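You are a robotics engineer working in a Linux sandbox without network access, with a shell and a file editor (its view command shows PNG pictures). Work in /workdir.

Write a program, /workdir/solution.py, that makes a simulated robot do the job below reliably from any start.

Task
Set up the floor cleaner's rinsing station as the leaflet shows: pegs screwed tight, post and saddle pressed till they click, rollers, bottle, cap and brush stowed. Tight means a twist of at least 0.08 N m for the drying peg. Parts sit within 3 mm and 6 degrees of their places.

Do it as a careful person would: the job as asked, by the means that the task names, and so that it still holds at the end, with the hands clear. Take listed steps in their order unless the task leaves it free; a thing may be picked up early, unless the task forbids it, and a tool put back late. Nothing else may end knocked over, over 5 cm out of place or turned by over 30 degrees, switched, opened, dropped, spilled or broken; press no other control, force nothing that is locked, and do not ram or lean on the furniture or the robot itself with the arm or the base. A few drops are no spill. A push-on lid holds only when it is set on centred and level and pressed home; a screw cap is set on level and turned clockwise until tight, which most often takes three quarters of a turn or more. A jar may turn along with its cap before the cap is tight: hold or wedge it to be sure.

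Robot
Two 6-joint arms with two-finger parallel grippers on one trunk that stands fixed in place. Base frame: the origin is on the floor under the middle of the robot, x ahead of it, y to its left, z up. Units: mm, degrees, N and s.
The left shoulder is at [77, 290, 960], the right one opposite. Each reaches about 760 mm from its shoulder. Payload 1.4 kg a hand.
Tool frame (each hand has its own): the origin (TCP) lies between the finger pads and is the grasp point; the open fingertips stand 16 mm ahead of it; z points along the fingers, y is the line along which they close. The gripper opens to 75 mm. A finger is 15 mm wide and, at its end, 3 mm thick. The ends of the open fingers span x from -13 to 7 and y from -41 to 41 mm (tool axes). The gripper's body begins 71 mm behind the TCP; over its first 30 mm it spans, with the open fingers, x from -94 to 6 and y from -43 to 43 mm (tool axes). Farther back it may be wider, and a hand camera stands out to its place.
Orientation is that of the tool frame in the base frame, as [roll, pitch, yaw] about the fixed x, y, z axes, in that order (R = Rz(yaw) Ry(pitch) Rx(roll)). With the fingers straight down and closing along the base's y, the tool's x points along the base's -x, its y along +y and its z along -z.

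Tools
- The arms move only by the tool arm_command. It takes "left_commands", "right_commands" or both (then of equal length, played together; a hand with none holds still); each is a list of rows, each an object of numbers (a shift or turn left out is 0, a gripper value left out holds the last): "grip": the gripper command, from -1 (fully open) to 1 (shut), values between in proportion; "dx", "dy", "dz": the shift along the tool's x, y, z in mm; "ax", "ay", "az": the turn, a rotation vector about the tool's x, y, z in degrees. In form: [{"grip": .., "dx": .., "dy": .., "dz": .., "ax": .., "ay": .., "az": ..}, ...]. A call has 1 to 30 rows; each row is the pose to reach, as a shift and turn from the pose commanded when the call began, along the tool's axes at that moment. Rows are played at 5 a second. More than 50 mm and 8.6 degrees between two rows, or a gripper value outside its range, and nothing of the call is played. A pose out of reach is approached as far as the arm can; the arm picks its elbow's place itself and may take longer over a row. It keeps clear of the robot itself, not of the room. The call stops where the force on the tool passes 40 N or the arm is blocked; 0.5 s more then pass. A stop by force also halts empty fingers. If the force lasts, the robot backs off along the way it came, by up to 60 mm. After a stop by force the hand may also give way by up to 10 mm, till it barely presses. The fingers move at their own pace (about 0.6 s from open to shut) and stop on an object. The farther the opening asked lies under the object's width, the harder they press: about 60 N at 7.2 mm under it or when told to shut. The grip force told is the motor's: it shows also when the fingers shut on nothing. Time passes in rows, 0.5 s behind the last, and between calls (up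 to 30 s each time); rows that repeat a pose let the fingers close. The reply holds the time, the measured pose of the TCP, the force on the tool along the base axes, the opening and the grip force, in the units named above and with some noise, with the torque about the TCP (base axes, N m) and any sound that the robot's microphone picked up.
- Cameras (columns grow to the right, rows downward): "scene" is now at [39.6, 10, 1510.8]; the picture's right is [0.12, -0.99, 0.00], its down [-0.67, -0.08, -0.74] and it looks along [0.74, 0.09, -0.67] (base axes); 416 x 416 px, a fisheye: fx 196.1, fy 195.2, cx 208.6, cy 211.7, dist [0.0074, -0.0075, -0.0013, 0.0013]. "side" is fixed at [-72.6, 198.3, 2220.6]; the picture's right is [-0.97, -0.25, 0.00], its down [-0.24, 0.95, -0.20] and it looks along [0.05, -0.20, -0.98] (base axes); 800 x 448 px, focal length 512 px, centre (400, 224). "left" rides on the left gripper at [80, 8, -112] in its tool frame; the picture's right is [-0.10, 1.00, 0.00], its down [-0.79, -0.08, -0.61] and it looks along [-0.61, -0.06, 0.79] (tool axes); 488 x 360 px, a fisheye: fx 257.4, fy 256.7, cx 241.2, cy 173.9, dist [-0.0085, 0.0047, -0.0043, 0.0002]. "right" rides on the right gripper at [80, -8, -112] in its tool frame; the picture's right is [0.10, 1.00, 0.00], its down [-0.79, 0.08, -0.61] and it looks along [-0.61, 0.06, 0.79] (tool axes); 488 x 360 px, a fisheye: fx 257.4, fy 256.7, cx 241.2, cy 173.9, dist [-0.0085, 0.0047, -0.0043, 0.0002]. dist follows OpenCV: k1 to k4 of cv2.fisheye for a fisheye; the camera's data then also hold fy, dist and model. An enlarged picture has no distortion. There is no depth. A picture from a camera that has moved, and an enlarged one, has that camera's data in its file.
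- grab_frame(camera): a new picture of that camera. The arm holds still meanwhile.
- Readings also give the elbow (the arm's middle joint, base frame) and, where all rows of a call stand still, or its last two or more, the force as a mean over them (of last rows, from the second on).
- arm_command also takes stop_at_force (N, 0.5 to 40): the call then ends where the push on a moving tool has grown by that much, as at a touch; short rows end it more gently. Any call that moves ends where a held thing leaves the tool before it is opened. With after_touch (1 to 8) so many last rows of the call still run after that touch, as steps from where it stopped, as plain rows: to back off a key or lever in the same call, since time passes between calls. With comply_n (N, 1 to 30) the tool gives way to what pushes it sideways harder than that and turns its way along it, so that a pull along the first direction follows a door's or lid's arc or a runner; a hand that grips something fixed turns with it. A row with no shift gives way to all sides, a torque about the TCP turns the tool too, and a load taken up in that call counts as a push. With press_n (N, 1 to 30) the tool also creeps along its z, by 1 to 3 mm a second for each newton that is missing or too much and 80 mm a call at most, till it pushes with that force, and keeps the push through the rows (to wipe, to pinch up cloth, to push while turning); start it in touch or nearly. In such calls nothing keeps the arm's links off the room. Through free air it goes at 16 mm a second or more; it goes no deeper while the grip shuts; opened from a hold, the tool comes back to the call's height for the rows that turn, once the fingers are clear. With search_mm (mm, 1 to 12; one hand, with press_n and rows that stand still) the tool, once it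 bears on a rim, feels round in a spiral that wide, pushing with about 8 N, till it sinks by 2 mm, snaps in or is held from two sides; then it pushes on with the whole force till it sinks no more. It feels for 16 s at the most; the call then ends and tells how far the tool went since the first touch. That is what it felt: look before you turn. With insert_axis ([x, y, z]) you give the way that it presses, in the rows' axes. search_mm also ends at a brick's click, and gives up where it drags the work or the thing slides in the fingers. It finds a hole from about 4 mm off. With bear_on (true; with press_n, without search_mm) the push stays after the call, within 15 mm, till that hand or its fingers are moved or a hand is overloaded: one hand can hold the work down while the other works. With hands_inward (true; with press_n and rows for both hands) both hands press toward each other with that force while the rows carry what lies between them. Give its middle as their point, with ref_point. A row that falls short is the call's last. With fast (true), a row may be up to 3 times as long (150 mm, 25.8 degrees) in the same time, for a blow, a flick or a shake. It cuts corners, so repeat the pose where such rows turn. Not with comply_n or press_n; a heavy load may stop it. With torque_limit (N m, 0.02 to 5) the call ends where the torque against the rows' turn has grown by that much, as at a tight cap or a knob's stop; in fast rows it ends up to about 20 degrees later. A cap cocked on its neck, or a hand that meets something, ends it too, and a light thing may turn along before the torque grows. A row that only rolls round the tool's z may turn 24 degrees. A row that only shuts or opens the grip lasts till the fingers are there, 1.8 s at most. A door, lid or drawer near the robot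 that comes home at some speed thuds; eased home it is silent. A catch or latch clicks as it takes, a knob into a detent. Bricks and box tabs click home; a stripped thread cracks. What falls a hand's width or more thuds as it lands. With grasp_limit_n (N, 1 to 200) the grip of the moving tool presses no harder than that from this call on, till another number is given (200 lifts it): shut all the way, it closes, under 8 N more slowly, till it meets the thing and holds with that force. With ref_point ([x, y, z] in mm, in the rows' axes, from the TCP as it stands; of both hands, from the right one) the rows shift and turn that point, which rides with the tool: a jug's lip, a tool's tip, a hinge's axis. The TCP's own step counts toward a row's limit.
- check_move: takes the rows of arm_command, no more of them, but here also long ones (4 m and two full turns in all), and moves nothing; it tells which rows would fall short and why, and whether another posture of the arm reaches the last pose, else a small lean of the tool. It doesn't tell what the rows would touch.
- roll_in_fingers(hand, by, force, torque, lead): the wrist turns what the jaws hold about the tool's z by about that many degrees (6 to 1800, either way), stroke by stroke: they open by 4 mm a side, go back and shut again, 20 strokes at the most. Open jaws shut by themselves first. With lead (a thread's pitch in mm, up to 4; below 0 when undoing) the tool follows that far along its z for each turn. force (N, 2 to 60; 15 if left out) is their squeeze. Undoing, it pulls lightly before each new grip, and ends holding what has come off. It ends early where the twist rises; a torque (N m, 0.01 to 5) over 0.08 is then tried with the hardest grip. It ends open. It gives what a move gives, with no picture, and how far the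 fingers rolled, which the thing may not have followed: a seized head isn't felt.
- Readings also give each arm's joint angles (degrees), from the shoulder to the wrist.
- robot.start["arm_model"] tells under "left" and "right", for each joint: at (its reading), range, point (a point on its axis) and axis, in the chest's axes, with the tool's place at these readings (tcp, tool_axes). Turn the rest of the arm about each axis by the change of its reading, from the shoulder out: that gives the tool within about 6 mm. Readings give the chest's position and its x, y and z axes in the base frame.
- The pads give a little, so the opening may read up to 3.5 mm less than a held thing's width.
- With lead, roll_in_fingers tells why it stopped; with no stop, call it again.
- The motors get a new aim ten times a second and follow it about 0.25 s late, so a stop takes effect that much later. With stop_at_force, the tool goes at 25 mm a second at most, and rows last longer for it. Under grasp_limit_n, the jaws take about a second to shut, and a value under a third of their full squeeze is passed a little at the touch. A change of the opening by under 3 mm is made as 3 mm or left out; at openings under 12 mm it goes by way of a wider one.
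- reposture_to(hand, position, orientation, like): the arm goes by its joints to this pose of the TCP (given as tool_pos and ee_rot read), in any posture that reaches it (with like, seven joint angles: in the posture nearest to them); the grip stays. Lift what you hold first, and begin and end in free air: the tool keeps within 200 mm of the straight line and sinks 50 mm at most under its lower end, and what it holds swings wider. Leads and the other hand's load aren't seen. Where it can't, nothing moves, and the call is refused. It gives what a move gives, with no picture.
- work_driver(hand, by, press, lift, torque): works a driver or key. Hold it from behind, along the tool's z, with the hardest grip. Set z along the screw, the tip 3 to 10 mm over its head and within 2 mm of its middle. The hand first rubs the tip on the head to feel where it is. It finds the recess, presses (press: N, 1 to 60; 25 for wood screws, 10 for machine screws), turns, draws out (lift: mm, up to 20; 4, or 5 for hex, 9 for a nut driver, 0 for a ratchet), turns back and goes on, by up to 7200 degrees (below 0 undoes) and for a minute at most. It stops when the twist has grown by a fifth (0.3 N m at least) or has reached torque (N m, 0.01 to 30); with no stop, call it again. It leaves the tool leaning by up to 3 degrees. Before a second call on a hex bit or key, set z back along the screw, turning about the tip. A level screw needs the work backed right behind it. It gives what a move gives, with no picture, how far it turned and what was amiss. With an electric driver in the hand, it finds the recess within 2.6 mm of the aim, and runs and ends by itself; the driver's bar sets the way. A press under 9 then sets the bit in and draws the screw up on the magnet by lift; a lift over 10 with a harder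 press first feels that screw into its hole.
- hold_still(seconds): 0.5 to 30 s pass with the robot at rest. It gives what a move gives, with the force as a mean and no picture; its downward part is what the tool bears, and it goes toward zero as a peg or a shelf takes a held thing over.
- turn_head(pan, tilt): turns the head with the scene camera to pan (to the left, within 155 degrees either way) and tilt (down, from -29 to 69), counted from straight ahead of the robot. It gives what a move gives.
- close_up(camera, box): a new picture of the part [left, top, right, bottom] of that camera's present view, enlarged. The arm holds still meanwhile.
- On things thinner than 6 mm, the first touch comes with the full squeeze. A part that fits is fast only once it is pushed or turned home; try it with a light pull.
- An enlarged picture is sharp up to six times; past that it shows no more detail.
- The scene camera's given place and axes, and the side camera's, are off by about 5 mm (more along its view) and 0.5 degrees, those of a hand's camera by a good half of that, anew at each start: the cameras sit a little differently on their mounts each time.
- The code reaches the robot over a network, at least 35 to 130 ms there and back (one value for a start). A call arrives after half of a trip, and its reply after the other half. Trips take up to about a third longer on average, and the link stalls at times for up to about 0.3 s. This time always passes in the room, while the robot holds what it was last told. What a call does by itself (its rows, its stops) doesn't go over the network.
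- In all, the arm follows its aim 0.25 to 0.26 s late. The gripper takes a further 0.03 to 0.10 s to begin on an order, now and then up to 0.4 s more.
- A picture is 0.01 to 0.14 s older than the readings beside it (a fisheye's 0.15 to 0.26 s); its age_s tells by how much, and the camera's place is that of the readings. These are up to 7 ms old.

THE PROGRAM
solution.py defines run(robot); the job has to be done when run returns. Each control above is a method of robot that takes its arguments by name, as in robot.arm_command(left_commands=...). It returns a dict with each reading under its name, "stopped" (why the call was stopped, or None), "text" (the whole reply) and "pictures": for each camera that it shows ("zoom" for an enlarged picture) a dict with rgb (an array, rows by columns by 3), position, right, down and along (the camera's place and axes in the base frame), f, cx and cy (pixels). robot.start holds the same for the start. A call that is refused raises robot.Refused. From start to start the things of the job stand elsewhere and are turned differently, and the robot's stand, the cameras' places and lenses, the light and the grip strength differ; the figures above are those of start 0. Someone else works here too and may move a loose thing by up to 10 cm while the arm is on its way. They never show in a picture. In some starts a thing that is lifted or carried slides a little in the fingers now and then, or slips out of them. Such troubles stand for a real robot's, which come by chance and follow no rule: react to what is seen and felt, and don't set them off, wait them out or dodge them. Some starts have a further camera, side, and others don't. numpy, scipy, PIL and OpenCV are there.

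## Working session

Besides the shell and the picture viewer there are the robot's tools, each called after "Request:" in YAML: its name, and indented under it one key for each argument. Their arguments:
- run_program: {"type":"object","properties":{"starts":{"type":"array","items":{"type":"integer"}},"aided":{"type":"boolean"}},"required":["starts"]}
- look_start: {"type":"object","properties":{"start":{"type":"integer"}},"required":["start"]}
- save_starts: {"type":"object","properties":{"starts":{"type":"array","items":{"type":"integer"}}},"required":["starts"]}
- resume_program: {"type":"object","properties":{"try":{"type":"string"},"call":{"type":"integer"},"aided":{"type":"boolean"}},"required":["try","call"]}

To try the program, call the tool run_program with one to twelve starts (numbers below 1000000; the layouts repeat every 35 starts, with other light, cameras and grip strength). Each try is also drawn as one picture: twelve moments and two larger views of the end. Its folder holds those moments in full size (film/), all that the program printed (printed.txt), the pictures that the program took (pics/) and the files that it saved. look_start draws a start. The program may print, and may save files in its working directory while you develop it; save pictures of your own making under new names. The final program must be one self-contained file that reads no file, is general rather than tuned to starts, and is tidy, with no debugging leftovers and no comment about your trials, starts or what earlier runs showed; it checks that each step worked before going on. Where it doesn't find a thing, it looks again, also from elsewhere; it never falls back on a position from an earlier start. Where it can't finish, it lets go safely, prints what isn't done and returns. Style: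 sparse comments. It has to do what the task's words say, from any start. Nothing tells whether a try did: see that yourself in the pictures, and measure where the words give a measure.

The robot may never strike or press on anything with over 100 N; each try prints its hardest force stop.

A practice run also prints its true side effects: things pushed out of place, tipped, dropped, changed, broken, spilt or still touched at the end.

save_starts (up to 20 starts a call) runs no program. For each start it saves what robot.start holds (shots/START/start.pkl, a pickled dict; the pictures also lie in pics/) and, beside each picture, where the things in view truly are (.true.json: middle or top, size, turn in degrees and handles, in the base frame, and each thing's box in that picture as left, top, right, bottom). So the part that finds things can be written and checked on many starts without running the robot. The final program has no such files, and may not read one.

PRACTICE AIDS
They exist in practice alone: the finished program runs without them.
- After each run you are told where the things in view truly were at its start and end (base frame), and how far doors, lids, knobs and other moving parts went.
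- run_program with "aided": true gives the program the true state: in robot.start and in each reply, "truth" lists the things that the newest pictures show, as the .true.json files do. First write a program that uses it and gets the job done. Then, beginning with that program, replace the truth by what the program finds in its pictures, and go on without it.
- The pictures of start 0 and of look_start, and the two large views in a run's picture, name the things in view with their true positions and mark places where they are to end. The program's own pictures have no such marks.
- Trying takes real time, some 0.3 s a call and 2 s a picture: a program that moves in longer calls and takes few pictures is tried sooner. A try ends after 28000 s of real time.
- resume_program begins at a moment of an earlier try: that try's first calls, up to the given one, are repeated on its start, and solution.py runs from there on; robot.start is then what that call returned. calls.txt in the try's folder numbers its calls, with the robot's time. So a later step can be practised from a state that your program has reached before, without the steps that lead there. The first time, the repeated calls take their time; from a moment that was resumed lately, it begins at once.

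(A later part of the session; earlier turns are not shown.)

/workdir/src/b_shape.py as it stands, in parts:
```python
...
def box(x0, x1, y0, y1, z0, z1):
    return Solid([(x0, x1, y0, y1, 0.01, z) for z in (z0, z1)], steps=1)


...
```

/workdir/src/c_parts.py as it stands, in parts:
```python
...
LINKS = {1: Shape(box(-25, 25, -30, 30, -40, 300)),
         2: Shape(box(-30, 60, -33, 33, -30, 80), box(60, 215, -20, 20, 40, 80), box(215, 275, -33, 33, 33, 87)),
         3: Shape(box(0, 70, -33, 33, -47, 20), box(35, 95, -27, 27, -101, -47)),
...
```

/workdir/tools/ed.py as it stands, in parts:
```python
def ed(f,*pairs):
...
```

```bash
cd /workdir; cat src/f_arm.py src/g_plan.py
```

```text
# ---------------------------------------------------------------- arms

class Trouble(Exception):
    """Something is not as expected; the job has to look again."""


class Arm:
    """One arm. It learns from its camera how its true pose differs from its readings."""
    BASE_SPREAD = (8, 6, 4, 0.3, 0.3, 0.01)
    JOINT_SPREAD = (0.7, 0.6, 1.0, 2.5, 2.0, 2.5)
    END_SPREAD = (0.6, 0.7, 0.6, 0.3, 0.3, 0.3)

    def __init__(self, robot, hand):
        self.robot, self.hand = robot, hand
        self.errors, self.studied = np.zeros(18), np.zeros(6)
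        self.covariance = np.diag(np.square(self.BASE_SPREAD + self.JOINT_SPREAD + self.END_SPREAD))
        self.base = self.end = np.eye(4)
        self.links = [Frame(np.eye(4)) for _ in range(7)]
        self.frame, self.held, self.sounds = self.links[6], None, ''
        self.read(robot.start)
        self.camera = Camera(robot, hand, robot.start['pictures'][hand], self.frame)
        self.parking = self.lookout = inverse(hand, tool_pose((180, 540 * SIDE[hand], 1020), 70 * SIDE[hand], 35))
        self.stay()

    def frames(self, q):
        frames = self.base @ arm_frames(self.hand, q + self.errors[6:12])
        frames[6] = frames[6] @ self.end
        return frames

    def solve(self, T):
        return inverse(self.hand, inv(self.base) @ T @ inv(self.end)) - self.errors[6:12]

    def slack(self, q):
        """Degrees left to the nearest joint limit or to a straight elbow."""
        bend = q[..., 2] + min(self.errors[8], 0) - FOREARM_BEND
        return np.minimum(np.minimum(q - JOINT_MIN, JOINT_MAX - q).min(-1), (bend - 14) / 2)

    @property
    def tool(self):
        return self.frame.local

    @property
    def target(self):
        return self.frames(self.goal)[6]

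    def rates(self, places, axes):
        """The tool's step for a degree about each of these axes."""
        return np.c_[np.cross(axes, self.tool[:3, 3] - places) * math.radians(1), axes].T

    def joint_rates(self):
        frames = self.frames(self.q)[:6]
        return self.rates(frames[:, :3, 3], (frames[:, :3, :3] * JOINT_AXES[:, None]).sum(2))

    def error_rates(self):
        return np.c_[np.eye(6, 3), self.rates(ARM_BASE[self.hand], np.eye(3)), self.joint_rates(),
                     np.kron(np.eye(2), self.tool[:3, :3])]

    def loosen(self):
        play = 0.12 * self.joint_rates()
        spread = play @ play.T + np.diag([0.3] * 3 + [0.01] * 3)
        if norm(self.q - self.studied) > 8:
            self.end = nudged(np.eye(4), self.errors[12:])
            self.place_links()
            spread += self.error_rates() @ self.covariance @ self.error_rates().T
        return self.frame.loosen(spread)

    def learn(self, spread):
        """Takes in the tool's pose as a fit has found it."""
        seen, expected = self.tool, self.frame.covariance
        if norm(self.q - self.studied) > 8:
            self.place_links()
            gain = self.covariance @ self.error_rates().T @ inv(expected)
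            learnt = gain @ (expected - spread) @ gain.T
            self.errors = self.errors + gain @ gap(self.tool, seen)
            self.covariance = self.covariance - (learnt + learnt.T) / 2
            self.base = nudged(np.eye(4), self.errors[:6], ARM_BASE[self.hand])
            self.end, self.studied = nudged(np.eye(4), self.errors[12:]), self.q
        self.end = self.end @ inv(self.frames(self.q)[6]) @ seen
        self.place_links()

    def place_links(self):
        for link, T in zip(self.links, self.frames(self.q)):
            link.local = T

    def bodies(self):
        return [Body(HAND, self.frame), Body(finger_shape(self.opening), self.frame)]

    def link_bodies(self):
        return [Body(shape, self.links[k]) for k, shape in LINKS.items()]

    def read(self, reply):
        self.reading = {key.split('_', 1)[1]: value for key, value in reply.items() if key.startswith(self.hand + '_')}
        R = Rotation.from_euler('xyz', self.reading['ee_rot'], degrees=True).as_matrix()
        self.q, self.opening = inverse(self.hand, pose(self.reading['tool_pos'], R)), self.reading['opening']
        self.wrench = np.r_[self.reading.get('mean force', self.reading['contact_force']), self.reading['ft_torque']]
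        self.sounds += ' '.join(str(value).lower() for key, value in reply.items() if 'sound' in key)
        self.place_links()

    def stay(self):
        """Aims the arm at the pose it is in, so that its aim is known."""
        self.aim = self.goal = self.q
        self.lead = self.trim = np.zeros(6)
        self.read(self.robot.reposture_to(hand=self.hand, position=list(self.reading['tool_pos']),
                                          orientation=list(self.reading['ee_rot']),
                                          like=list(self.reading['joint angles'])))

    def command(self, rows, **options):
        reply = self.robot.arm_command(**{self.hand + '_commands': rows}, **options)
        self.read(reply)
        if reply['stopped']:
            self.stay()
            raise Trouble(f'the {self.hand} arm was stopped: {reply["stopped"]}')

    def play(self, goals):
        """One row for each set of joint angles, aimed a little ahead of the joints' friction."""
        aims = [self.aim]
        for q in goals:
            self.lead = np.clip(self.lead + 0.6 * (q - self.goal), -JOINT_LAG, JOINT_LAG)
            self.goal, aim = q, q + self.lead + self.trim
            aims += list(np.linspace(aims[-1], aim, 2 + int(self.strides(np.array([aims[-1], aim]))[0] / 40))[1:])
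        for k in range(1, len(aims), 30):
            steps = inv(forward(self.hand, self.aim)) @ forward(self.hand, np.array(aims[k:k + 30]))
            self.aim = aims[k:k + 30][-1]
            self.command([dict(zip(('dx', 'dy', 'dz', 'ax', 'ay', 'az'), map(float, gap(np.eye(4), T)))) for T in steps])

    def strides(self, path):
        """Lengths of a path's steps in mm, a degree of the tool's turn counting as five."""
        T = forward(self.hand, path)
        steps = T[1:] - T[:-1]
        swing = np.degrees(np.linalg.norm(steps[:, :3, :3], axis=(1, 2)) / math.sqrt(2))
        return np.maximum(np.linalg.norm(steps[:, :3, 3], axis=1), 5 * swing)

    def follow(self, path, pace):
        """Goes along closely spaced joint angles at so many mm a row, starting and ending gently."""
        path = np.vstack([self.goal, path])
        way = np.r_[0, np.cumsum(np.maximum(self.strides(path), 2 * np.abs(np.diff(path, axis=0)).max(1)) + 1e-9)]
        rows = np.arange(1, int(way[-1] / pace) + 3)
        marks = np.cumsum(np.minimum(np.minimum(rows, rows[::-1]), 3))
        self.play(np.array([np.interp(marks * way[-1] / marks[-1], way, joint) for joint in path.T]).T)

    def glide(self, T, pace=10):
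        path = self.solve(line(self.target, T))
        if self.slack(path[-1]) < -2:
            raise Trouble(f'the {self.hand} arm does not reach far enough')
        self.follow(path, pace)

    def settle(self, tolerance=0.7):
        """Trims the aim till the readings show the tool at its target."""
        for _ in range(4):
            if norm(gap(self.tool, self.target, at=(0, 0, 30))[:3] * (1, 1, 0.6)) < tolerance:
                return
            miss = np.clip(self.goal - self.q, -1, 1)
            self.trim = self.trim + 0.9 * miss
            self.play([self.goal])

    def press(self, newtons):
        """Aims the soft joints so that the tool bears straight down with about this force."""
        J = self.joint_rates() * np.repeat([math.degrees(0.001), 1], 3)[:, None]
        missing = np.degrees(J.T @ (self.wrench - np.r_[0, 0, newtons, 0, 0, 0]) / JOINT_STIFFNESS)
        self.play(self.goal + np.outer([0.3, 0.6, 0.85, 1, 1, 1], missing))

    def relax(self):
        self.play(np.linspace(self.goal, self.q - self.trim, 6)[1:])

    def open(self, opening=FULL_OPENING):
        self.command([{'grip': float(1 - 2 * min(opening / FULL_OPENING, 1))}])

    def close(self, squeeze):
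        self.command([{'grip': 1.0}] * 2, grasp_limit_n=float(squeeze))


# ---------------------------------------------------------------- planning

APPROACH, LIFT, HOVER = 65.0, 32.0, 22.0
SPIRAL = np.array([rot(Z * 60 * k) @ X * min(1 + k / 4, 17 - k) for k in range(18)])


def free_space(obstacles, points):
    flat = points.reshape(-1, 3)
    room = np.full(len(flat), 80.0)
    for body in obstacles:
        low, high = body.corners.min(0) - 75, body.corners.max(0) + 75
        near = np.flatnonzero((flat[:, 2] < high[2]) & (flat[:, 1] > low[1]) & (flat[:, 1] < high[1])
                              & (flat[:, 0] > low[0]) & (flat[:, 0] < high[0]))
        if len(near):
            room[near] = np.minimum(room[near], body.shape.distance(apply(inv(body.pose), flat[near])))
    return room.reshape(points.shape[:-1])


def room_round(arm, q, opening, obstacles, load=None):
    """The free space round each ball of the arm and round its load, for many postures."""
    frames, balls = arm.frames(q), arm_balls(arm.hand, opening)
    if load:
        outposts = apply(load.frame.local, load.shape.outposts)
        balls[6] = np.vstack([balls[6], np.c_[outposts, np.full(len(outposts), 2.0)]])
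    points = np.concatenate([apply(frames[k], b[:, :3]) for k, b in balls.items()], axis=1)
    radii = np.concatenate([b[:, 3] for b in balls.values()])
    return np.minimum(free_space(obstacles, points), points[..., 2] - TABLE) - radii


def raised(arm, q, heights):
    """Postures with the tool so much higher, leant outward as far as the reach requires."""
    T = arm.frames(q)[6]
    across = np.cross(unit((T[:3, 3] - ARM_BASE[arm.hand]) * (1, 1, 0)), Z)
    leant = rot(np.arange(0, 60, 2)[:, None] * across) @ T[:3, :3]
    postures = [q]
    for height in heights[1:]:
        options = arm.solve(pose(T[:3, 3] + Z * height, leant))
        reached = np.flatnonzero(arm.slack(options) >= min(arm.slack(q), 2))
        if not len(reached):
            break
        postures.append(options[reached[0]])
    return np.array(postures)


def route(arm, goal, obstacles):
    """The lowest way up, across and down that keeps clear of everything, as three paths of joint angles."""
    def room(path):
        return room_round(arm, path, arm.opening, obstacles, arm.held).min(1)

    up, down = (raised(arm, q, np.arange(0, 300, 15)) for q in (arm.goal, goal))
    up, down = (path[:np.cumprod(r > min(r[0] - 3, 2)).sum()] for path in (up, down) for r in [room(path)])
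    best, best_room = None, 2.0
    for i, j in sorted(itertools.product(range(0, len(up), 2), range(0, len(down), 2)), key=lambda k: sum(k) + max(k)):
        count = 3 + int(np.abs(down[j] - up[i]).sum() / 4)
        across = np.linspace(up[i], down[j], count)
        least = room(across).min()
        if least > best_room:
            best, best_room = (up[1:i + 1], across, down[:j][::-1]), least
        if least > min(16, count + 2):
            break
    if best is None:
        raise Trouble(f'no clear way for the {arm.hand} arm')
    return best


def opening_for(width):
    return np.minimum(width + 20, FULL_OPENING)


def grasp_table(rows):
    """Grasps by the tool's pose in the part's frame. A rolled one only serves to draw a part nearer."""
    return np.rec.array(rows, dtype=[('tool', float, (4, 4)), ('width', float), ('cost', float), ('rolled', bool)])


@functools.cache
def grasps_of(kind):
    variants = [(0, short) for short in (0, 4, 8, 12)]
    if not kind.round:
        variants += [(s * roll, short + roll / 4) for s in (1, -1) for roll in (10, 18, 25, 32) for short in (7, 11)]
    rows = []
    for (height, azimuth, width, cost), lean in itertools.product(kind.grips, range(-180, 180, 10)):
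        balls = arm_balls('left', width)[6]
        for roll, short in variants:
            tool = tool_pose((0, 0, height), azimuth, lean) @ turn(X * roll) @ shift(x=3, z=-short)
            if roll or (kind.shape.distance(apply(tool, balls[:, :3])) - balls[:, 3]).min() > -1:
                rows.append((tool, width, cost + 0.008 * short ** 2 + abs(roll) / 6, roll != 0))
    return grasp_table(rows)


def grasp_costs(arm, kind, T, grasps, rise, obstacles):
    """How awkward each grasp is on a part at pose T, for each of the turns in which the part looks the same."""
    tools = T @ kind.turns[:, None] @ grasps.tool
    cost, downward = np.full(tools.shape[:2], np.inf), tools[..., 2, 2] < -0.2
    tools, openings = tools[downward], np.broadcast_to(opening_for(grasps.width), cost.shape)[downward]
    stages = [arm.solve(tools @ shift(z=-back)) for back in (0, 0.4 * APPROACH, APPROACH)]
    slack = np.min([arm.slack(q) for q in stages + [arm.solve(shift(z=rise) @ tools)]], axis=0)
    effort = np.where(slack > 2, 4 * np.exp(-np.abs(slack) / 6), np.inf)
    effort += 2 * (1 + tools[:, 2, 2]) + (stages[0][:, 5] / 160) ** 2
    obstacles = obstacles + [Thing(kind, T)]
    for q, opening in itertools.product(stages, set(openings)):
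        k = np.flatnonzero(np.isfinite(effort) & (openings == opening))
        if len(k):
            room = np.sort(room_round(arm, q[k], opening, obstacles), axis=1)[:, :12]
            effort[k] += np.where(room[:, 0] > 1.5, 4 * np.exp(-np.abs(room) / 4).mean(1), np.inf)
    cost[downward] = effort
    return cost


class Stop:
    """A pose on a part's way, with what it costs each arm to hold the part there."""

    def __init__(self, arms, kind, grasps, T, obstacles, final=False):
        self.pose, self.kind, self.grasps, self.final, self.costs = T, kind, grasps, final, {}
        for arm in arms:
            cost = grasp_costs(arm, kind, T, grasps, kind.entry + HOVER if final else LIFT, obstacles)
            if final and kind.fastening == 'screw':
                cost = (np.roll(cost, 1, axis=0) + cost + np.roll(cost, -1, axis=0)) / 3
            self.costs[arm] = cost.min(0), cost.argmin(0)

    def move_to(self, other):
        """The cost, arm and grasp of the best single move from here to the other stop."""
        same_rest = not other.final and self.pose[2, :3] @ other.pose[2, :3] > 0.95
        own = np.where(self.grasps.rolled & (not same_rest), np.inf, self.grasps.cost)
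        totals = {arm: own + costs + other.costs[arm][0] for arm, (costs, _) in self.costs.items()}
        arm = min(totals, key=lambda arm: totals[arm].min())
        k = np.argmin(totals[arm])
        grasp = self.grasps[[k]][0]
        grasp.tool = self.kind.turns[self.costs[arm][1][k]] @ grasp.tool
        return totals[arm][k] + (0 if other.final else 3), arm, grasp


def free_spots(part, trays, obstacles):
    """Poses on the trays in which the part can be set down, upright or lying as it does."""
    kind, up = part.kind, part.pose[2, :3]
    if kind.round and abs(up[2]) < 0.7:
        face = unit(up * (1, 1, 0))
    else:
        face = np.sign(up) * (np.abs(up) == np.abs(up).max())
    rests = [UPRIGHT] + ([pose(R=Rotation.align_vectors([Z], [face])[0].as_matrix())] if face[2] < 0.5 else [])
    if face[2] < -0.5:
        rests.append(ON_FACE)
    grid = np.array(list(itertools.product(range(-100, 101, 20), range(-120, 121, 20), [TRAY_FLOOR])), float)
    others = [body for body in obstacles if body not in trays]
    for tray, rest in itertools.product(trays, rests):
        for yaw in range(0, 360 if abs(rest[2, 2]) < 0.5 else 1 if kind.round else 180, 30):
            places = apply(tray.pose, grid)
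            T = pose(places) @ kind.resting(rest, yaw, 0, 0, 0)
            outposts = apply(T, kind.shape.outposts)
            to_rim = (tray.shape.high[:2] - np.abs(apply(inv(tray.pose), outposts)[..., :2])).min((1, 2))
            room = np.minimum(free_space(others, outposts).min(1), 2 * to_rim - 15)
            for favourite in ((370, 0), (370, tray.middle[1])):
                merit = np.minimum(room, 50) - np.linalg.norm(places[:, :2] - favourite, axis=1) / 3
                k = np.argmax(np.where(room > 14, merit, -np.inf))
                if room[k] > 14:
                    yield T[k]


def next_move(arms, part, seat, trays, obstacles):
    """The arm, the grasp and, unless the part can go straight to its seat, the spot to set it down on."""
    def ends(grasps):
        return Stop(arms, part.kind, grasps, part.pose, obstacles), Stop(arms, part.kind, grasps, seat, obstacles, True)

    every = grasps_of(part.kind)
    start, end = ends(every)
    best = *start.move_to(end), None
    useful = np.isfinite([costs for stop in (start, end) for costs, _ in stop.costs.values()]).any(0)
    for grasps, enough in ((every[useful], 9), (every[useful | ~every.rolled], 25)):
        if best[0] < enough or not len(grasps):
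            break
        start, end = ends(grasps)
        stops = [Stop(arms, part.kind, grasps, T, obstacles) for T in free_spots(part, trays, obstacles)]
        onward = {stop: stop.move_to(end)[0] for stop in stops}
        handy = sorted(stops, key=onward.get)[:12]
        for stop in stops:
            cost, arm, grasp = start.move_to(stop)
            if cost < best[0]:
                cost += min([onward[stop]] + [stop.move_to(other)[0] + onward[other] for other in handy])
            if cost < best[0]:
                best = cost, arm, grasp, stop.pose
    if not np.isfinite(best[0]):
        raise Trouble(f'no way to take the {part.kind.name} to its place')
    return best[1:]


def viewpoints(arm, point, obstacles, near, far):
    """Many free postures from which the hand camera sees a point."""
    random = np.random.default_rng(1)
    azimuth, lean, roll, distance = random.uniform((-90, -25, -25, near), (90, 50, 25, far), (3000, 4)).T[..., None]
    azimuth += heading(point - ARM_BASE[arm.hand])
    tools = turn(Z * azimuth) @ turn(Y * -lean) @ pose(R=DOWN) @ turn(X * roll)
    tools[:, :3, 3] = point - (tools @ arm.camera.frame.local @ pose(distance * unit((0, -0.3, 1))))[:, :3, 3]
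    q = arm.solve(tools)
    q = q[(arm.slack(q) > 4) & (tools[:, 0, 3] > 200) & (tools[:, 2, 3] > TABLE + 180)]
    return q[room_round(arm, q, FULL_OPENING, obstacles).min(1) > 25]


def varied(postures, count):
    chosen, apart = [], np.full(len(postures), np.inf)
    for _ in range(min(count, len(postures))):
        chosen.append(postures[np.argmax(apart)])
        apart = np.minimum(apart, np.linalg.norm((postures - chosen[-1]) * (2, 1, 1, 1, 1, 0.5), axis=1))
    return sorted(chosen, key=lambda q: q[5])


def lookout(arm, point, obstacles):
    """A posture well aside from which the idle arm watches the other one work."""
    q = viewpoints(arm, point, obstacles, 400, 560)
    tools = arm.frames(q)[6]
    aside = (SIDE[arm.hand] * (apply(tools, arm_balls(arm.hand, FULL_OPENING)[6][:, :3]) - point)[..., 1]).min(1)
    merit = np.minimum(aside, 270) - 0.2 * np.abs(tools[:, 0, 3] - point[0]) - 0.2 * np.abs(tools[:, 2, 3] - 1000)
    return q[np.argmax(merit)] if len(q) and aside[np.argmax(merit)] > 230 else arm.parking
```

```bash
cd /workdir; cat src/h_job.py exp/dev.py exp/t1.py tools/build.sh tools/core.py tools/ed.py tools/replay.py tools/show.py tools/mont.py
```

```text
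# ---------------------------------------------------------------- the job

STANDING = (3, 3, 0.4, 0.3, 0.3, 2)
STEADY = (1.5, 1.5, 0.01, 0.01, 0.01, 0.7)
MOUNTED = (0.5, 0.5, 0.4, 0.2, 0.2, 0.3)
RELEASED = (2, 2, 4, 2, 2, 2)
GRIPPED = (1.2, 0.7, 1.2, 0.7, 1.2, 1)
SLID = (6, 1.5, 8, 4, 8, 3)


class Job:
    def __init__(self, robot):
        self.robot, self.things, self.placed = robot, [], {}
        self.arms = [Arm(robot, hand) for hand in SIDE]
        robot.turn_head(pan=0, tilt=60)
        self.park()
        self.scene = Camera(robot, 'scene', robot.grab_frame(camera='scene')['pictures']['scene'])

    def all(self, kind):
        return [thing for thing in self.things if thing.kind is kind]

    def others(self, part):
        return [thing for thing in self.things if thing is not part]

    # ---- looking

    def blockers(self, view):
        bodies = list(self.things)
        for arm in self.arms:
            bodies += arm.bodies() + (arm.link_bodies() if view.frame is not arm.camera.frame else [])
        return bodies

    def look(self, arm, part, spreads, hosts=(), around=None):
        """Measures a part, its hosts and the hands together. Of several spreads, a wider one has to fit clearly better."""
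        points = part.corners if around is None else np.vstack([part.corners, around])
        watchers = [other for other in self.arms
                    if other is not arm and self.placed[0] in hosts and norm(other.goal - other.parking) > 3]
        views = [camera.view(points) for camera in (arm.camera, self.scene, *(other.camera for other in watchers))]
        best = None
        for spread in spreads:
            pivot = inv(part.frame.local)[:3, 3] if part is arm.held else part.shape.middle
            fit = Fit([part.frame.loosen(spread, pivot)] + [each.loosen() for each in (arm, *watchers)]
                      + [host.frame.loosen(MOUNTED if host.frame.parent else STEADY) for host in hosts])
            for thing in (*hosts, part):
                fit.add(thing, [(view, self.blockers(view)) for view in views])
            if best is None or fit.cost < best[0].cost - 8:
                best = fit, {frame: frame.local for frame in fit.frames}
            for frame in fit.frames:
                frame.local = frame.prior
        fit, found = best
        self.last_fit = fit, views  # DEV
        if fit.support(part) < 0.35 or hosts and max(fit.support(host) for host in hosts) < 0.3:
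            return False
        for frame, local in found.items():
            frame.local = local
        for each in (arm, *watchers):
            each.learn(fit.spread(each.frame))
        return True

    def calibrate(self, arm):
        """Finds the hand camera's seat from the fingertips, and the arm's errors from views of the foot."""
        arm.open()
        view = arm.camera.view(apply(arm.tool, [(-10, -45, 0), (-10, 45, 0)]), 8)
        hand, fingers = arm.bodies()
        Fit([arm.camera.frame.loosen((2.5, 2.5, 3.5, 0.3, 0.3, 0.3))]).add(fingers, [(view, [hand])])
        foot = self.placed[0]
        for q in varied(viewpoints(arm, foot.middle, self.things, 240, 360), 7):
            self.travel(arm, q)
            self.look(arm, foot, [STEADY])
        arm.lookout = lookout(arm, foot.middle + Z * 50, self.things)
        self.travel(arm, arm.parking)

    # ---- moving

    def travel(self, arm, goal):
        other, = (each for each in self.arms if each is not arm)
        if norm(arm.goal - goal) > 0.5:
            obstacles = self.others(arm.held) + other.bodies() + other.link_bodies()
            for path, pace in zip(route(arm, goal, obstacles), (25, 35, 20)):
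                if len(path):
                    arm.follow(path, pace)

    def park(self):
        for arm in self.arms:
            self.travel(arm, arm.parking)

    def reach(self, arm, T):
        """Takes one hand to a pose, and the other to its lookout or out of the way."""
        other, = (each for each in self.arms if each is not arm)
        here, there = (SIDE[other.hand] * (p[1, 3] - self.placed[0].middle[1]) > 125 for p in (arm.tool, T))
        self.travel(other, other.parking if here or there else other.lookout)
        self.travel(arm, arm.solve(T))
        self.travel(other, other.parking if there else other.lookout)

    def grip(self, arm, part, grasp):
        arm.open(opening_for(grasp.width))
        self.reach(arm, part.pose @ grasp.tool @ shift(z=-APPROACH))
        if not self.look(arm, part, [STANDING]):
            raise Trouble(f'the {part.kind.name} is not where it was')
        for back in (0.85 * APPROACH, 0):
            arm.glide(part.pose @ grasp.tool @ shift(z=-back))
            arm.settle(1.0)
        arm.close(part.kind.squeeze)
        if not -6 < arm.opening - grasp.width < (12 if grasp.rolled else 4):
            raise Trouble(f'the fingers missed the {part.kind.name}')
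        arm.held = part
        part.frame.attach(arm.frame)
        part.frame.local = shift(y=(inv(grasp.tool) - part.frame.local)[1, 3]) @ part.frame.local

    def let_go(self, arm):
        part, arm.held = arm.held, None
        part.frame.attach(None)
        arm.open(opening_for(arm.opening))
        arm.glide(arm.target @ shift(z=-APPROACH), 15)
        arm.trim = np.zeros(6)

    def lower(self, arm, seat, hosts, entry, short=2.5):
        """Brings the held part over its seat, lines it up by sight and lets it down till it bears."""
        part = arm.held
        grasp = grasp_table([(inv(part.frame.local), arm.opening, 0, False)])
        costs = grasp_costs(arm, part.kind, seat.world, grasp, entry + HOVER, self.others(part))
        spin = part.kind.turns[np.argmin(costs)]

        def above(height):
            return shift(z=height) @ seat.world @ spin @ inv(part.frame.local)

        def height():
            return part.pose[2, 3] - seat.world[2, 3]

        self.reach(arm, above(entry + HOVER))
        for _ in range(3):
            for hover in (HOVER, 6):
                arm.glide(above(entry + hover), 6)
                arm.settle(1.0)
                around = apply(seat.world, list(itertools.product((-60, 60), (-60, 60), [0])))
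                if not self.look(arm, part, [GRIPPED, SLID], hosts, around):
                    raise Trouble(f'cannot line up the {part.kind.name}')
            arm.glide(above(entry + 2), 3)
            arm.settle(0.6)
            for level in sorted({max(entry - 10, -3), -3}, reverse=True):
                arm.glide(above(level), 4)
                print('   level', level, 'height %.1f' % height(), gap(arm.target, arm.tool), arm.wrench)  # DEV
                if height() > max(level + 3, short):
                    arm.play(arm.solve(pose(SPIRAL) @ above(level)))
                    print('   wiggled, height %.1f' % height())  # DEV
                if height() > max(level + 3, short):
                    break
            else:
                return
        raise Trouble(f'the {part.kind.name} does not go in')

    def press_home(self, arm):
        for newtons in (6, 12, 18, 23, 27, 31):
            if 'click' in arm.sounds:
                break
            arm.press(newtons)
            print('   press', newtons, arm.wrench, arm.held.pose[:3, 3], arm.held.pose[:2, 2] * 57.3, arm.sounds)  # DEV
        arm.relax()

    def screw_home(self, arm, seat):
        part, width, start, axis = arm.held, arm.opening, arm.tool, seat.world[:3, 3]

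        def orbit(angles, drop=0.0):
            return arm.solve(pose(axis - Z * drop) @ turn(np.outer(angles, Z)) @ pose(-axis) @ start)

        ends = []
        for angles in (np.arange(0, 51, 5), np.arange(0, -51, -5)):
            q = orbit(angles)
            free = (arm.slack(q) > 2) & (room_round(arm, q, width + 14, self.others(part)).min(1) > 3)
            ends.append(angles[max(np.cumprod(free).sum() - 1, 0)])
        angle = 0
        for _ in range(14):
            arm.follow(orbit(np.linspace(angle, ends[1], 20), 3), 25)
            print('   stroke', angle, ends[1], gap(arm.target, arm.tool), arm.wrench, arm.opening, arm.sounds)  # DEV
            arm.open(width + 14)
            angle = ends[0]
            arm.follow(orbit(np.linspace(ends[1], angle, 20)), 35)
            arm.settle(1.0)
            arm.close(15)

    # ---- the steps

    def mount(self, step):
        kind, host, place = STEPS[step]
        foot = self.placed[0]
        seat, hosts = Frame(pose(place), self.placed[host].frame), [foot] + ([self.placed[host]] if host else [])
        part = min((t for t in self.all(kind) if t not in self.placed.values()), key=lambda t: norm(t.middle - ARM_BASE['right']))
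        while True:
            arm, grasp, spot = next_move(self.arms, part, seat.world, self.all(TRAY), self.others(part))
            self.grip(arm, part, grasp)
            arm.glide(shift(z=LIFT) @ arm.target, 6)
            if spot is None:
                break
            self.lower(arm, Frame(spot), [min(self.all(TRAY), key=lambda t: norm(t.middle - spot[:3, 3]))], 0, 4)
            self.let_go(arm)
            part.frame.local = spot
            self.look(arm, part, [STANDING])
        arm.sounds = ''
        self.lower(arm, seat, hosts, kind.entry, {None: 2.5, 'click': 7, 'screw': 11}[kind.fastening])
        if kind.fastening == 'click':
            self.press_home(arm)
        if kind.fastening == 'screw':
            self.screw_home(arm, seat)
        self.let_go(arm)
        part.frame.attach(foot.frame)
        self.look(arm, part, [RELEASED], hosts, apply(seat.world, list(itertools.product((-60, 60), (-60, 60), [0]))))
        print('   SEATED', kind.name, (inv(seat.world) @ part.pose)[:3, 3], part.pose[:2, 2] * 57.3)  # DEV
        self.placed[step] = part

# ---- development harness
import pickle,time,os
np.set_printoptions(precision=2,suppress=True,linewidth=200)
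_out=open('dev.txt','w');say=print
def print(*a):say(*a,file=_out,flush=True)
KINDS={k.name.split()[-1]:k for k in (TRAY,FOOT,TROUGH,PLATE,PEG,POST,SADDLE,ROLLER,BOTTLE,CAP,BRUSH)}
def true_thing(t):
    k=KINDS.get(t['name'].split()[-1])
    if k:
        R=rot(Z*t['yaw'])@rot(X*t['tilt']);return Thing(k,pose(np.array(t['centre'])-R@(Z*t['size'][2]/2),R))
class Spy:
    def __init__(s,robot):s.r=robot;s.start=robot.start;s.Refused=robot.Refused;s.n=0;s.t=0;s.truth=None;s.keys=set(robot.start)
    def __getattr__(s,name):
        def f(**k):
            r=getattr(s.r,name)(**k);s.n+=1;s.t=r.get('time_s',s.t);s.last=r
            if r.get('pictures') and r.get('truth'):s.truth=r['truth']
            for key in r:
                if 'sound' in key or (key not in s.keys and 'times;' not in key):print(f'   [{s.n}] {key}:',str(r[key])[:200]);s.keys.add(key)
            if r.get('stopped'):print(f'   [{s.n}] STOPPED',r['stopped'])
            return r
        return f
_View=View.__init__
def _v(self,picture,frame):_View(self,picture,frame);self.picture={k:picture[k] for k in('f','cx','cy')}
View.__init__=_v
LOOKS=[]
def pack(v):return dict(v.picture,jpg=cv2.imencode('.jpg',v.rgb[...,::-1],[cv2.IMWRITE_JPEG_QUALITY,97,cv2.IMWRITE_JPEG_SAMPLING_FACTOR,0x111111])[1],cam=v.frame.world)
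_look=Job.look
def look(self,arm,part,spreads,hosts=(),*a,**k):
    t0=time.process_time();b=part.frame.local;tool=arm.tool;hb=[h.frame.local for h in hosts]
    state=dict(things=[(t.kind.name,t.pose,'held' if t is arm.held else t.frame.parent is not None) for t in self.things],part=self.things.index(part),hosts=[self.things.index(h) for h in hosts],spreads=spreads,hand=arm.hand,
        arms=[{k:getattr(x,k) for k in('hand','errors','covariance','base','end','q','opening','studied','goal')}|{'mount':x.camera.frame.local} for x in self.arms])
    ok=_look(self,arm,part,spreads,hosts,*a,**k);fit,views=self.last_fit
    d=gap(b,part.frame.local,part.shape.middle);e=gap(tool,arm.tool)
    print(f' look{len(LOOKS)} [{self.robot.n}] t{self.robot.t:.0f} {arm.hand[0]} {part.kind.name.split()[-1]}{"*" if part is arm.held else ""} {"ok" if ok else "NO"}',' '.join(f'{t.body.kind.name.split()[-1][:2]}{"S" if t.view.frame is self.scene.frame else "H" if t.view.frame is arm.camera.frame else "W"}{t.support*100:.0f}' for t in fit.traces),
      'd',d.round(1).tolist(),'arm',e[:3].round(1).tolist(),'%.1f'%norm(e[3:]),'host',[round(norm(gap(x,h.frame.local)[:3]),1) for x,h in zip(hb,hosts)],'cpu%.1f'%(time.process_time()-t0))
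    LOOKS.append(dict(state,views=[dict(pack(v),uv=[t.pixels().astype('f4') for t in fit.traces if t.view is v]) for v in views],truth=self.robot.truth))
    return ok
Job.look=look
def save():pickle.dump(LOOKS,open('looks.pkl','wb'))

def run(robot):
    robot=Spy(robot);job=Job(robot)
    try:
        T={};tiles=[]
        for u in(-.72,-.24,.24,.72):
            for v in(-.24,.24):
                tiles.append(job.scene.enlarge(np.array([u,v]),.26));T.update({(t['name'],tuple(t['centre'])):t for t in robot.truth+robot.start['truth']})
        job.things=[t for t in map(true_thing,T.values()) if t];foot=job.placed[0]=job.all(FOOT)[0]
        pickle.dump((tiles,[(t.kind.name,t.pose) for t in job.things]),open('tiles.pkl','wb'))
        fit=Fit([job.scene.frame.loosen((4,4,6,.4,.4,.4))])
        for t in [foot]+job.all(TRAY):
            v=job.scene.view(t.corners);print(t.kind.name,fit.add(t,[(v,job.things)]),fit.strain())
        for arm in job.arms[::-1]:
            job.calibrate(arm);print(arm.errors)
        for step in STEPS:
            print('STEP',step,STEPS[step][0].name,robot.n);job.mount(step)
        job.park()
    except Trouble as e:print('TROUBLE',e)
    finally:save()
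#!/bin/sh
# build.sh [extra dev files]
cd /workdir; cat src/*.py "$@" > solution.py; python3 -m py_compile solution.py
import os;os.environ['OPENBLAS_NUM_THREADS']='1'
import sys,glob,json,pickle,time;sys.path.insert(0,'/workdir/tools')
from mont import mont
for f in sorted(glob.glob('/workdir/src/*.py')):exec(compile(open(f).read(),f,'exec'))
cv2.setNumThreads(1)
np.set_printoptions(precision=2,suppress=True,linewidth=200)
KINDS={k.name.split()[-1]:k for k in (TRAY,FOOT,TROUGH,PLATE,PEG,POST,SADDLE,ROLLER,BOTTLE,CAP,BRUSH)}
def true_thing(t):
    k=KINDS.get(t['name'].split()[-1])
    if k:
        R=rot(Z*t['yaw'])@rot(X*t['tilt']);return Thing(k,pose(np.array(t['centre'])-R@(Z*t['size'][2]/2),R))
def layout(s):
    T={}
    for f in glob.glob(f'/workdir/shots/{s}/pics/*.true.json'):
        for t in json.load(open(f))['things']: T[(t['name'],tuple(t['centre']))]=t
    return [x for x in map(true_thing,T.values()) if x]
class Fake:
    def __init__(s,n):s.start=pickle.load(open(f'/workdir/shots/{n}/start.pkl','rb'))
    def reposture_to(s,**k):return s.start
def ed(f,*pairs):
    f='/workdir/'+f;s=open(f).read()
    for a,b in zip(pairs[::2],pairs[1::2]):
        if isinstance(a,tuple):
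            i=s.index(a[0]);j=s.index(a[1],i+1) if a[1] else len(s);s=s[:i]+b+s[j:]
        else:
            assert s.count(a)==1,(s.count(a),a);s=s.replace(a,b)
    open(f,'w').write(s)
from core import *
BY={k.name:k for k in list(KINDS.values())+[SOCKET]}
def load(run):return pickle.load(open(f'/workdir/runs/{run}/looks.pkl','rb'))
def pic(v):return dict(v,rgb=cv2.imdecode(v['jpg'],1)[...,::-1])
def rebuild(L):
    job=Job.__new__(Job);R=Fake(0);job.robot=R;job.arms=[Arm(R,h) for h in SIDE]
    for a,d in zip(job.arms,L['arms']):
        for k,v in d.items():setattr(a,k,v)
        a.camera.frame.local=d['mount']
        for l,T in zip(a.links,a.frames(a.q)):l.local=T
    arm=[a for a in job.arms if a.hand==L['hand']][0]
    job.things=[Thing(BY[n],T) for n,T,_ in L['things']];foot=job.all(FOOT)[0];job.placed={0:foot}
    for t,(n,T,st) in zip(job.things,L['things']):
        if st=='held':arm.held=t;t.frame.attach(arm.frame)
        elif st:t.frame.attach(foot.frame)
    job.scene=Camera(R,'scene',R.start['pictures']['scene']);job.scene.frame.local=L['views'][1]['cam']
    for c,v in zip((arm.camera,job.scene,[a for a in job.arms if a is not arm][0].camera),L['views']):c.view=lambda *a,V=View(pic(v),c.frame):V
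    return job,arm,job.things[L['part']],[job.things[k] for k in L['hosts']]
def true_of(L,t):
    c=[x for x in map(true_thing,L['truth']) if x and x.kind is t.kind]
    return min(c,key=lambda x:norm(x.middle-t.middle)) if c else None
def draw(fit,views,size=700):
    ims=[]
    for v in views:
        s=size/v.rgb.shape[1];im=cv2.resize((255*(v.rgb[...,::-1]/255.)**.6).astype('u1'),None,fx=s,fy=s,interpolation=cv2.INTER_CUBIC)
        for t in fit.traces:
            if t.view is v:
                for u in (t.pixels()+.5)*s-.5:cv2.circle(im,tuple(int(c) for c in np.clip(u,-99,1999)*16),10,(0,0,255) if t.body is fit.traces[-1].body else(0,255,0),-1,cv2.LINE_AA,4)
        ims.append(im)
    return ims
if __name__=='__main__':
    LL=load(sys.argv[1]);ims=[]
    for k in map(int,sys.argv[2:]):
        L=LL[k];job,arm,part,hosts=rebuild(L);tr=true_of(L,part);b=part.middle;t0=time.time()
        ok=job.look(arm,part,L['spreads'],hosts);fit,views=job.last_fit
        print(k,part.kind.name,ok,[round(t.support,2) for t in fit.traces],'was',b-tr.middle,'now',part.middle-tr.middle,'%.1fs'%(time.time()-t0))
        ims+=draw(fit,views)
    mont(ims[-len(views):],'/workdir/v/a.png',len(views))
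import sys,pickle,cv2,numpy as np
sys.path.insert(0,'/workdir/tools');from mont import mont
L=pickle.load(open(f'/workdir/runs/{sys.argv[1]}/looks.pkl','rb'));ims=[]
for k in sys.argv[2:]:
    for v in L[int(k.rstrip('p'))]['views']:
        im=cv2.imdecode(v['jpg'],1);s=488/im.shape[0];im=cv2.resize((255*(im/255.)**.75).astype('u1'),None,fx=s,fy=s)
        for uv in v['uv'] if k[-1]!='p' else []:
            for u in (uv[::2]+.5)*s-.5:cv2.circle(im,tuple(int(c) for c in np.clip(u,-99,999)*16),10,(0,0,255),-1,cv2.LINE_AA,4)
        cv2.putText(im,k,(3,16),0,.6,(0,255,255),2);ims.append(im)
mont(ims,'/workdir/v/a.png',4 if len(ims)>4 else 2,.8 if len(ims)>4 else 1)
import sys,cv2,numpy as np
def mont(files,out,cols=2,scale=1.0):
    ims=[cv2.imread(f) if isinstance(f,str) else f for f in files]
    ims=[cv2.resize(i,None,fx=scale,fy=scale,interpolation=cv2.INTER_CUBIC if scale>1 else cv2.INTER_AREA) for i in ims]
    h=max(i.shape[0] for i in ims);w=max(i.shape[1] for i in ims)
    rows=(len(ims)+cols-1)//cols
    M=np.zeros((rows*h,cols*w,3),np.uint8)
    for k,i in enumerate(ims):
        if isinstance(files[k],str): cv2.putText(i,'/'.join(files[k].split('/')[-3::2]),(3,12),0,.4,(0,0,255),1)
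        M[k//cols*h:k//cols*h+i.shape[0],k%cols*w:k%cols*w+i.shape[1]]=i
    cv2.imwrite(out,M)
if __name__=='__main__':
    mont(sys.argv[4:],sys.argv[1],int(sys.argv[2]),float(sys.argv[3]))
```

```bash
cd /workdir; PYTHONPATH=tools python3 - <<'E'
from ed import ed
ed('src/c_parts.py','box(60, 215, -20, 20, 40, 80)','box(60, 215, -22, 22, 22, 82)')
ed('src/h_job.py','best[0].cost - 8','best[0].cost - 4')
E
tools/build.sh exp/dev.py exp/t1.py
```

```text
(no output)
```

Request:
run_program:
  starts: [0,3]
  aided: true

```text
start 0: the program ran to its end; ended at 687 s after 441 calls; force stops 0; side effects: station post is still touched; picture: runs/013_start0/film.png
truly, at the start (base frame, mm): station foot middle [422.0, 8.0, 765.0], turned -92.0 degrees; rinsing trough middle [326.0, 301.0, 765.0], turned -87.0 degrees; scrubbing plate middle [418.0, 306.0, 770.0], turned -87.0 degrees; long roller middle [608.0, -124.0, 809.0], turned 88.0 degrees; long roller middle [555.0, -391.0, 813.0], turned -5.0 degrees; small floor wash bottle middle [448.0, -286.0, 803.0], turned -128.0 degrees; measuring cap middle [356.0, -356.0, 755.0], turned 143.0 degrees; cleaning brush middle [468.0, -365.0, 811.0], turned -90.0 degrees; parking post middle [555.0, 241.0, 759.0], turned -9.0 degrees; parking saddle middle [530.0, 374.0, 760.0], turned 40.0 degrees; drying peg middle [362.0, -224.0, 790.0], turned -90.0 degrees; drying peg middle [362.0, -290.0, 790.0], turned -90.0 degrees; parts tray middle [444.0, 308.0, 746.0], turned -87.0 degrees; parts tray middle [467.0, -315.0, 752.0], turned -90.0 degrees
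truly, at the end (base frame, mm): station foot middle [421.0, 8.0, 765.0], turned -92.0 degrees; rinsing trough middle [354.0, 10.0, 779.0], turned -92.0 degrees; scrubbing plate middle [354.0, 10.0, 788.0], turned -92.0 degrees; long roller middle [608.0, -124.0, 809.0], turned 88.0 degrees; long roller middle [555.0, -391.0, 813.0], turned -5.0 degrees; small floor wash bottle middle [448.0, -286.0, 803.0], turned -128.0 degrees; measuring cap middle [356.0, -356.0, 755.0], turned 143.0 degrees; cleaning brush middle [468.0, -365.0, 811.0], turned -90.0 degrees; parking post middle [489.0, 5.0, 821.0], turned 87.0 degrees; parking saddle middle [530.0, 374.0, 760.0], turned 40.0 degrees; drying peg middle [482.0, -87.0, 806.0], turned -73.0 degrees; drying peg middle [489.0, 97.0, 806.0], turned -73.0 degrees; parts tray middle [467.0, -315.0, 752.0], turned -90.0 degrees; leaflet middle [787.0, 1.0, 873.0], turned -95.0 degrees; parts tray middle [444.0, 308.0, 746.0], turned -87.0 degrees

start 3: the program ran to its end; ended at 971 s after 694 calls; force stops 0; side effects: station peg1 on the floor; picture: runs/013_start3/film.png
truly, at the start (base frame, mm): station foot middle [429.0, 46.0, 765.0], turned 18.0 degrees; rinsing trough middle [336.0, 365.0, 765.0], turned -89.0 degrees; scrubbing plate middle [458.0, 379.0, 770.0], turned -77.0 degrees; long roller middle [571.0, -173.0, 813.0], turned 24.0 degrees; long roller middle [603.0, -344.0, 813.0], turned 174.0 degrees; small floor wash bottle middle [461.0, -263.0, 803.0], turned 165.0 degrees; measuring cap middle [382.0, -318.0, 755.0], turned -114.0 degrees; cleaning brush middle [470.0, -317.0, 811.0], turned -87.0 degrees; parking post middle [541.0, 314.0, 807.0], turned -89.0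 degrees; parking saddle middle [588.0, 417.0, 760.0], turned 94.0 degrees; drying peg middle [357.0, -182.0, 790.0], turned -87.0 degrees; drying peg middle [360.0, -248.0, 790.0], turned -87.0 degrees; parts tray middle [466.0, -267.0, 752.0], turned -87.0 degrees; parts tray middle [454.0, 367.0, 746.0], turned -89.0 degrees
truly, at the end (base frame, mm): station foot middle [429.0, 46.0, 765.0], turned 18.0 degrees; rinsing trough middle [451.0, -18.0, 779.0], turned -162.0 degrees; scrubbing plate middle [452.0, -18.0, 788.0], turned -162.0 degrees; long roller middle [319.0, 79.0, 842.0], turned 69.0 degrees; long roller middle [498.0, 136.0, 842.0], turned -153.0 degrees; small floor wash bottle middle [385.0, 35.0, 817.0], turned -3.0 degrees; measuring cap middle [386.0, 35.0, 870.0], turned -43.0 degrees; cleaning brush middle [473.0, 63.0, 825.0], turned -42.0 degrees; parking post middle [407.0, 111.0, 821.0], turned -161.0 degrees; parking saddle middle [407.0, 111.0, 893.0], turned 19.0 degrees; drying peg middle [446.0, 218.0, 749.0], turned 91.0 degrees; drying peg middle [359.0, 263.0, 9.0], turned -64.0 degrees; parts tray middle [454.0, 367.0, 746.0], turned -89.0 degrees
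```

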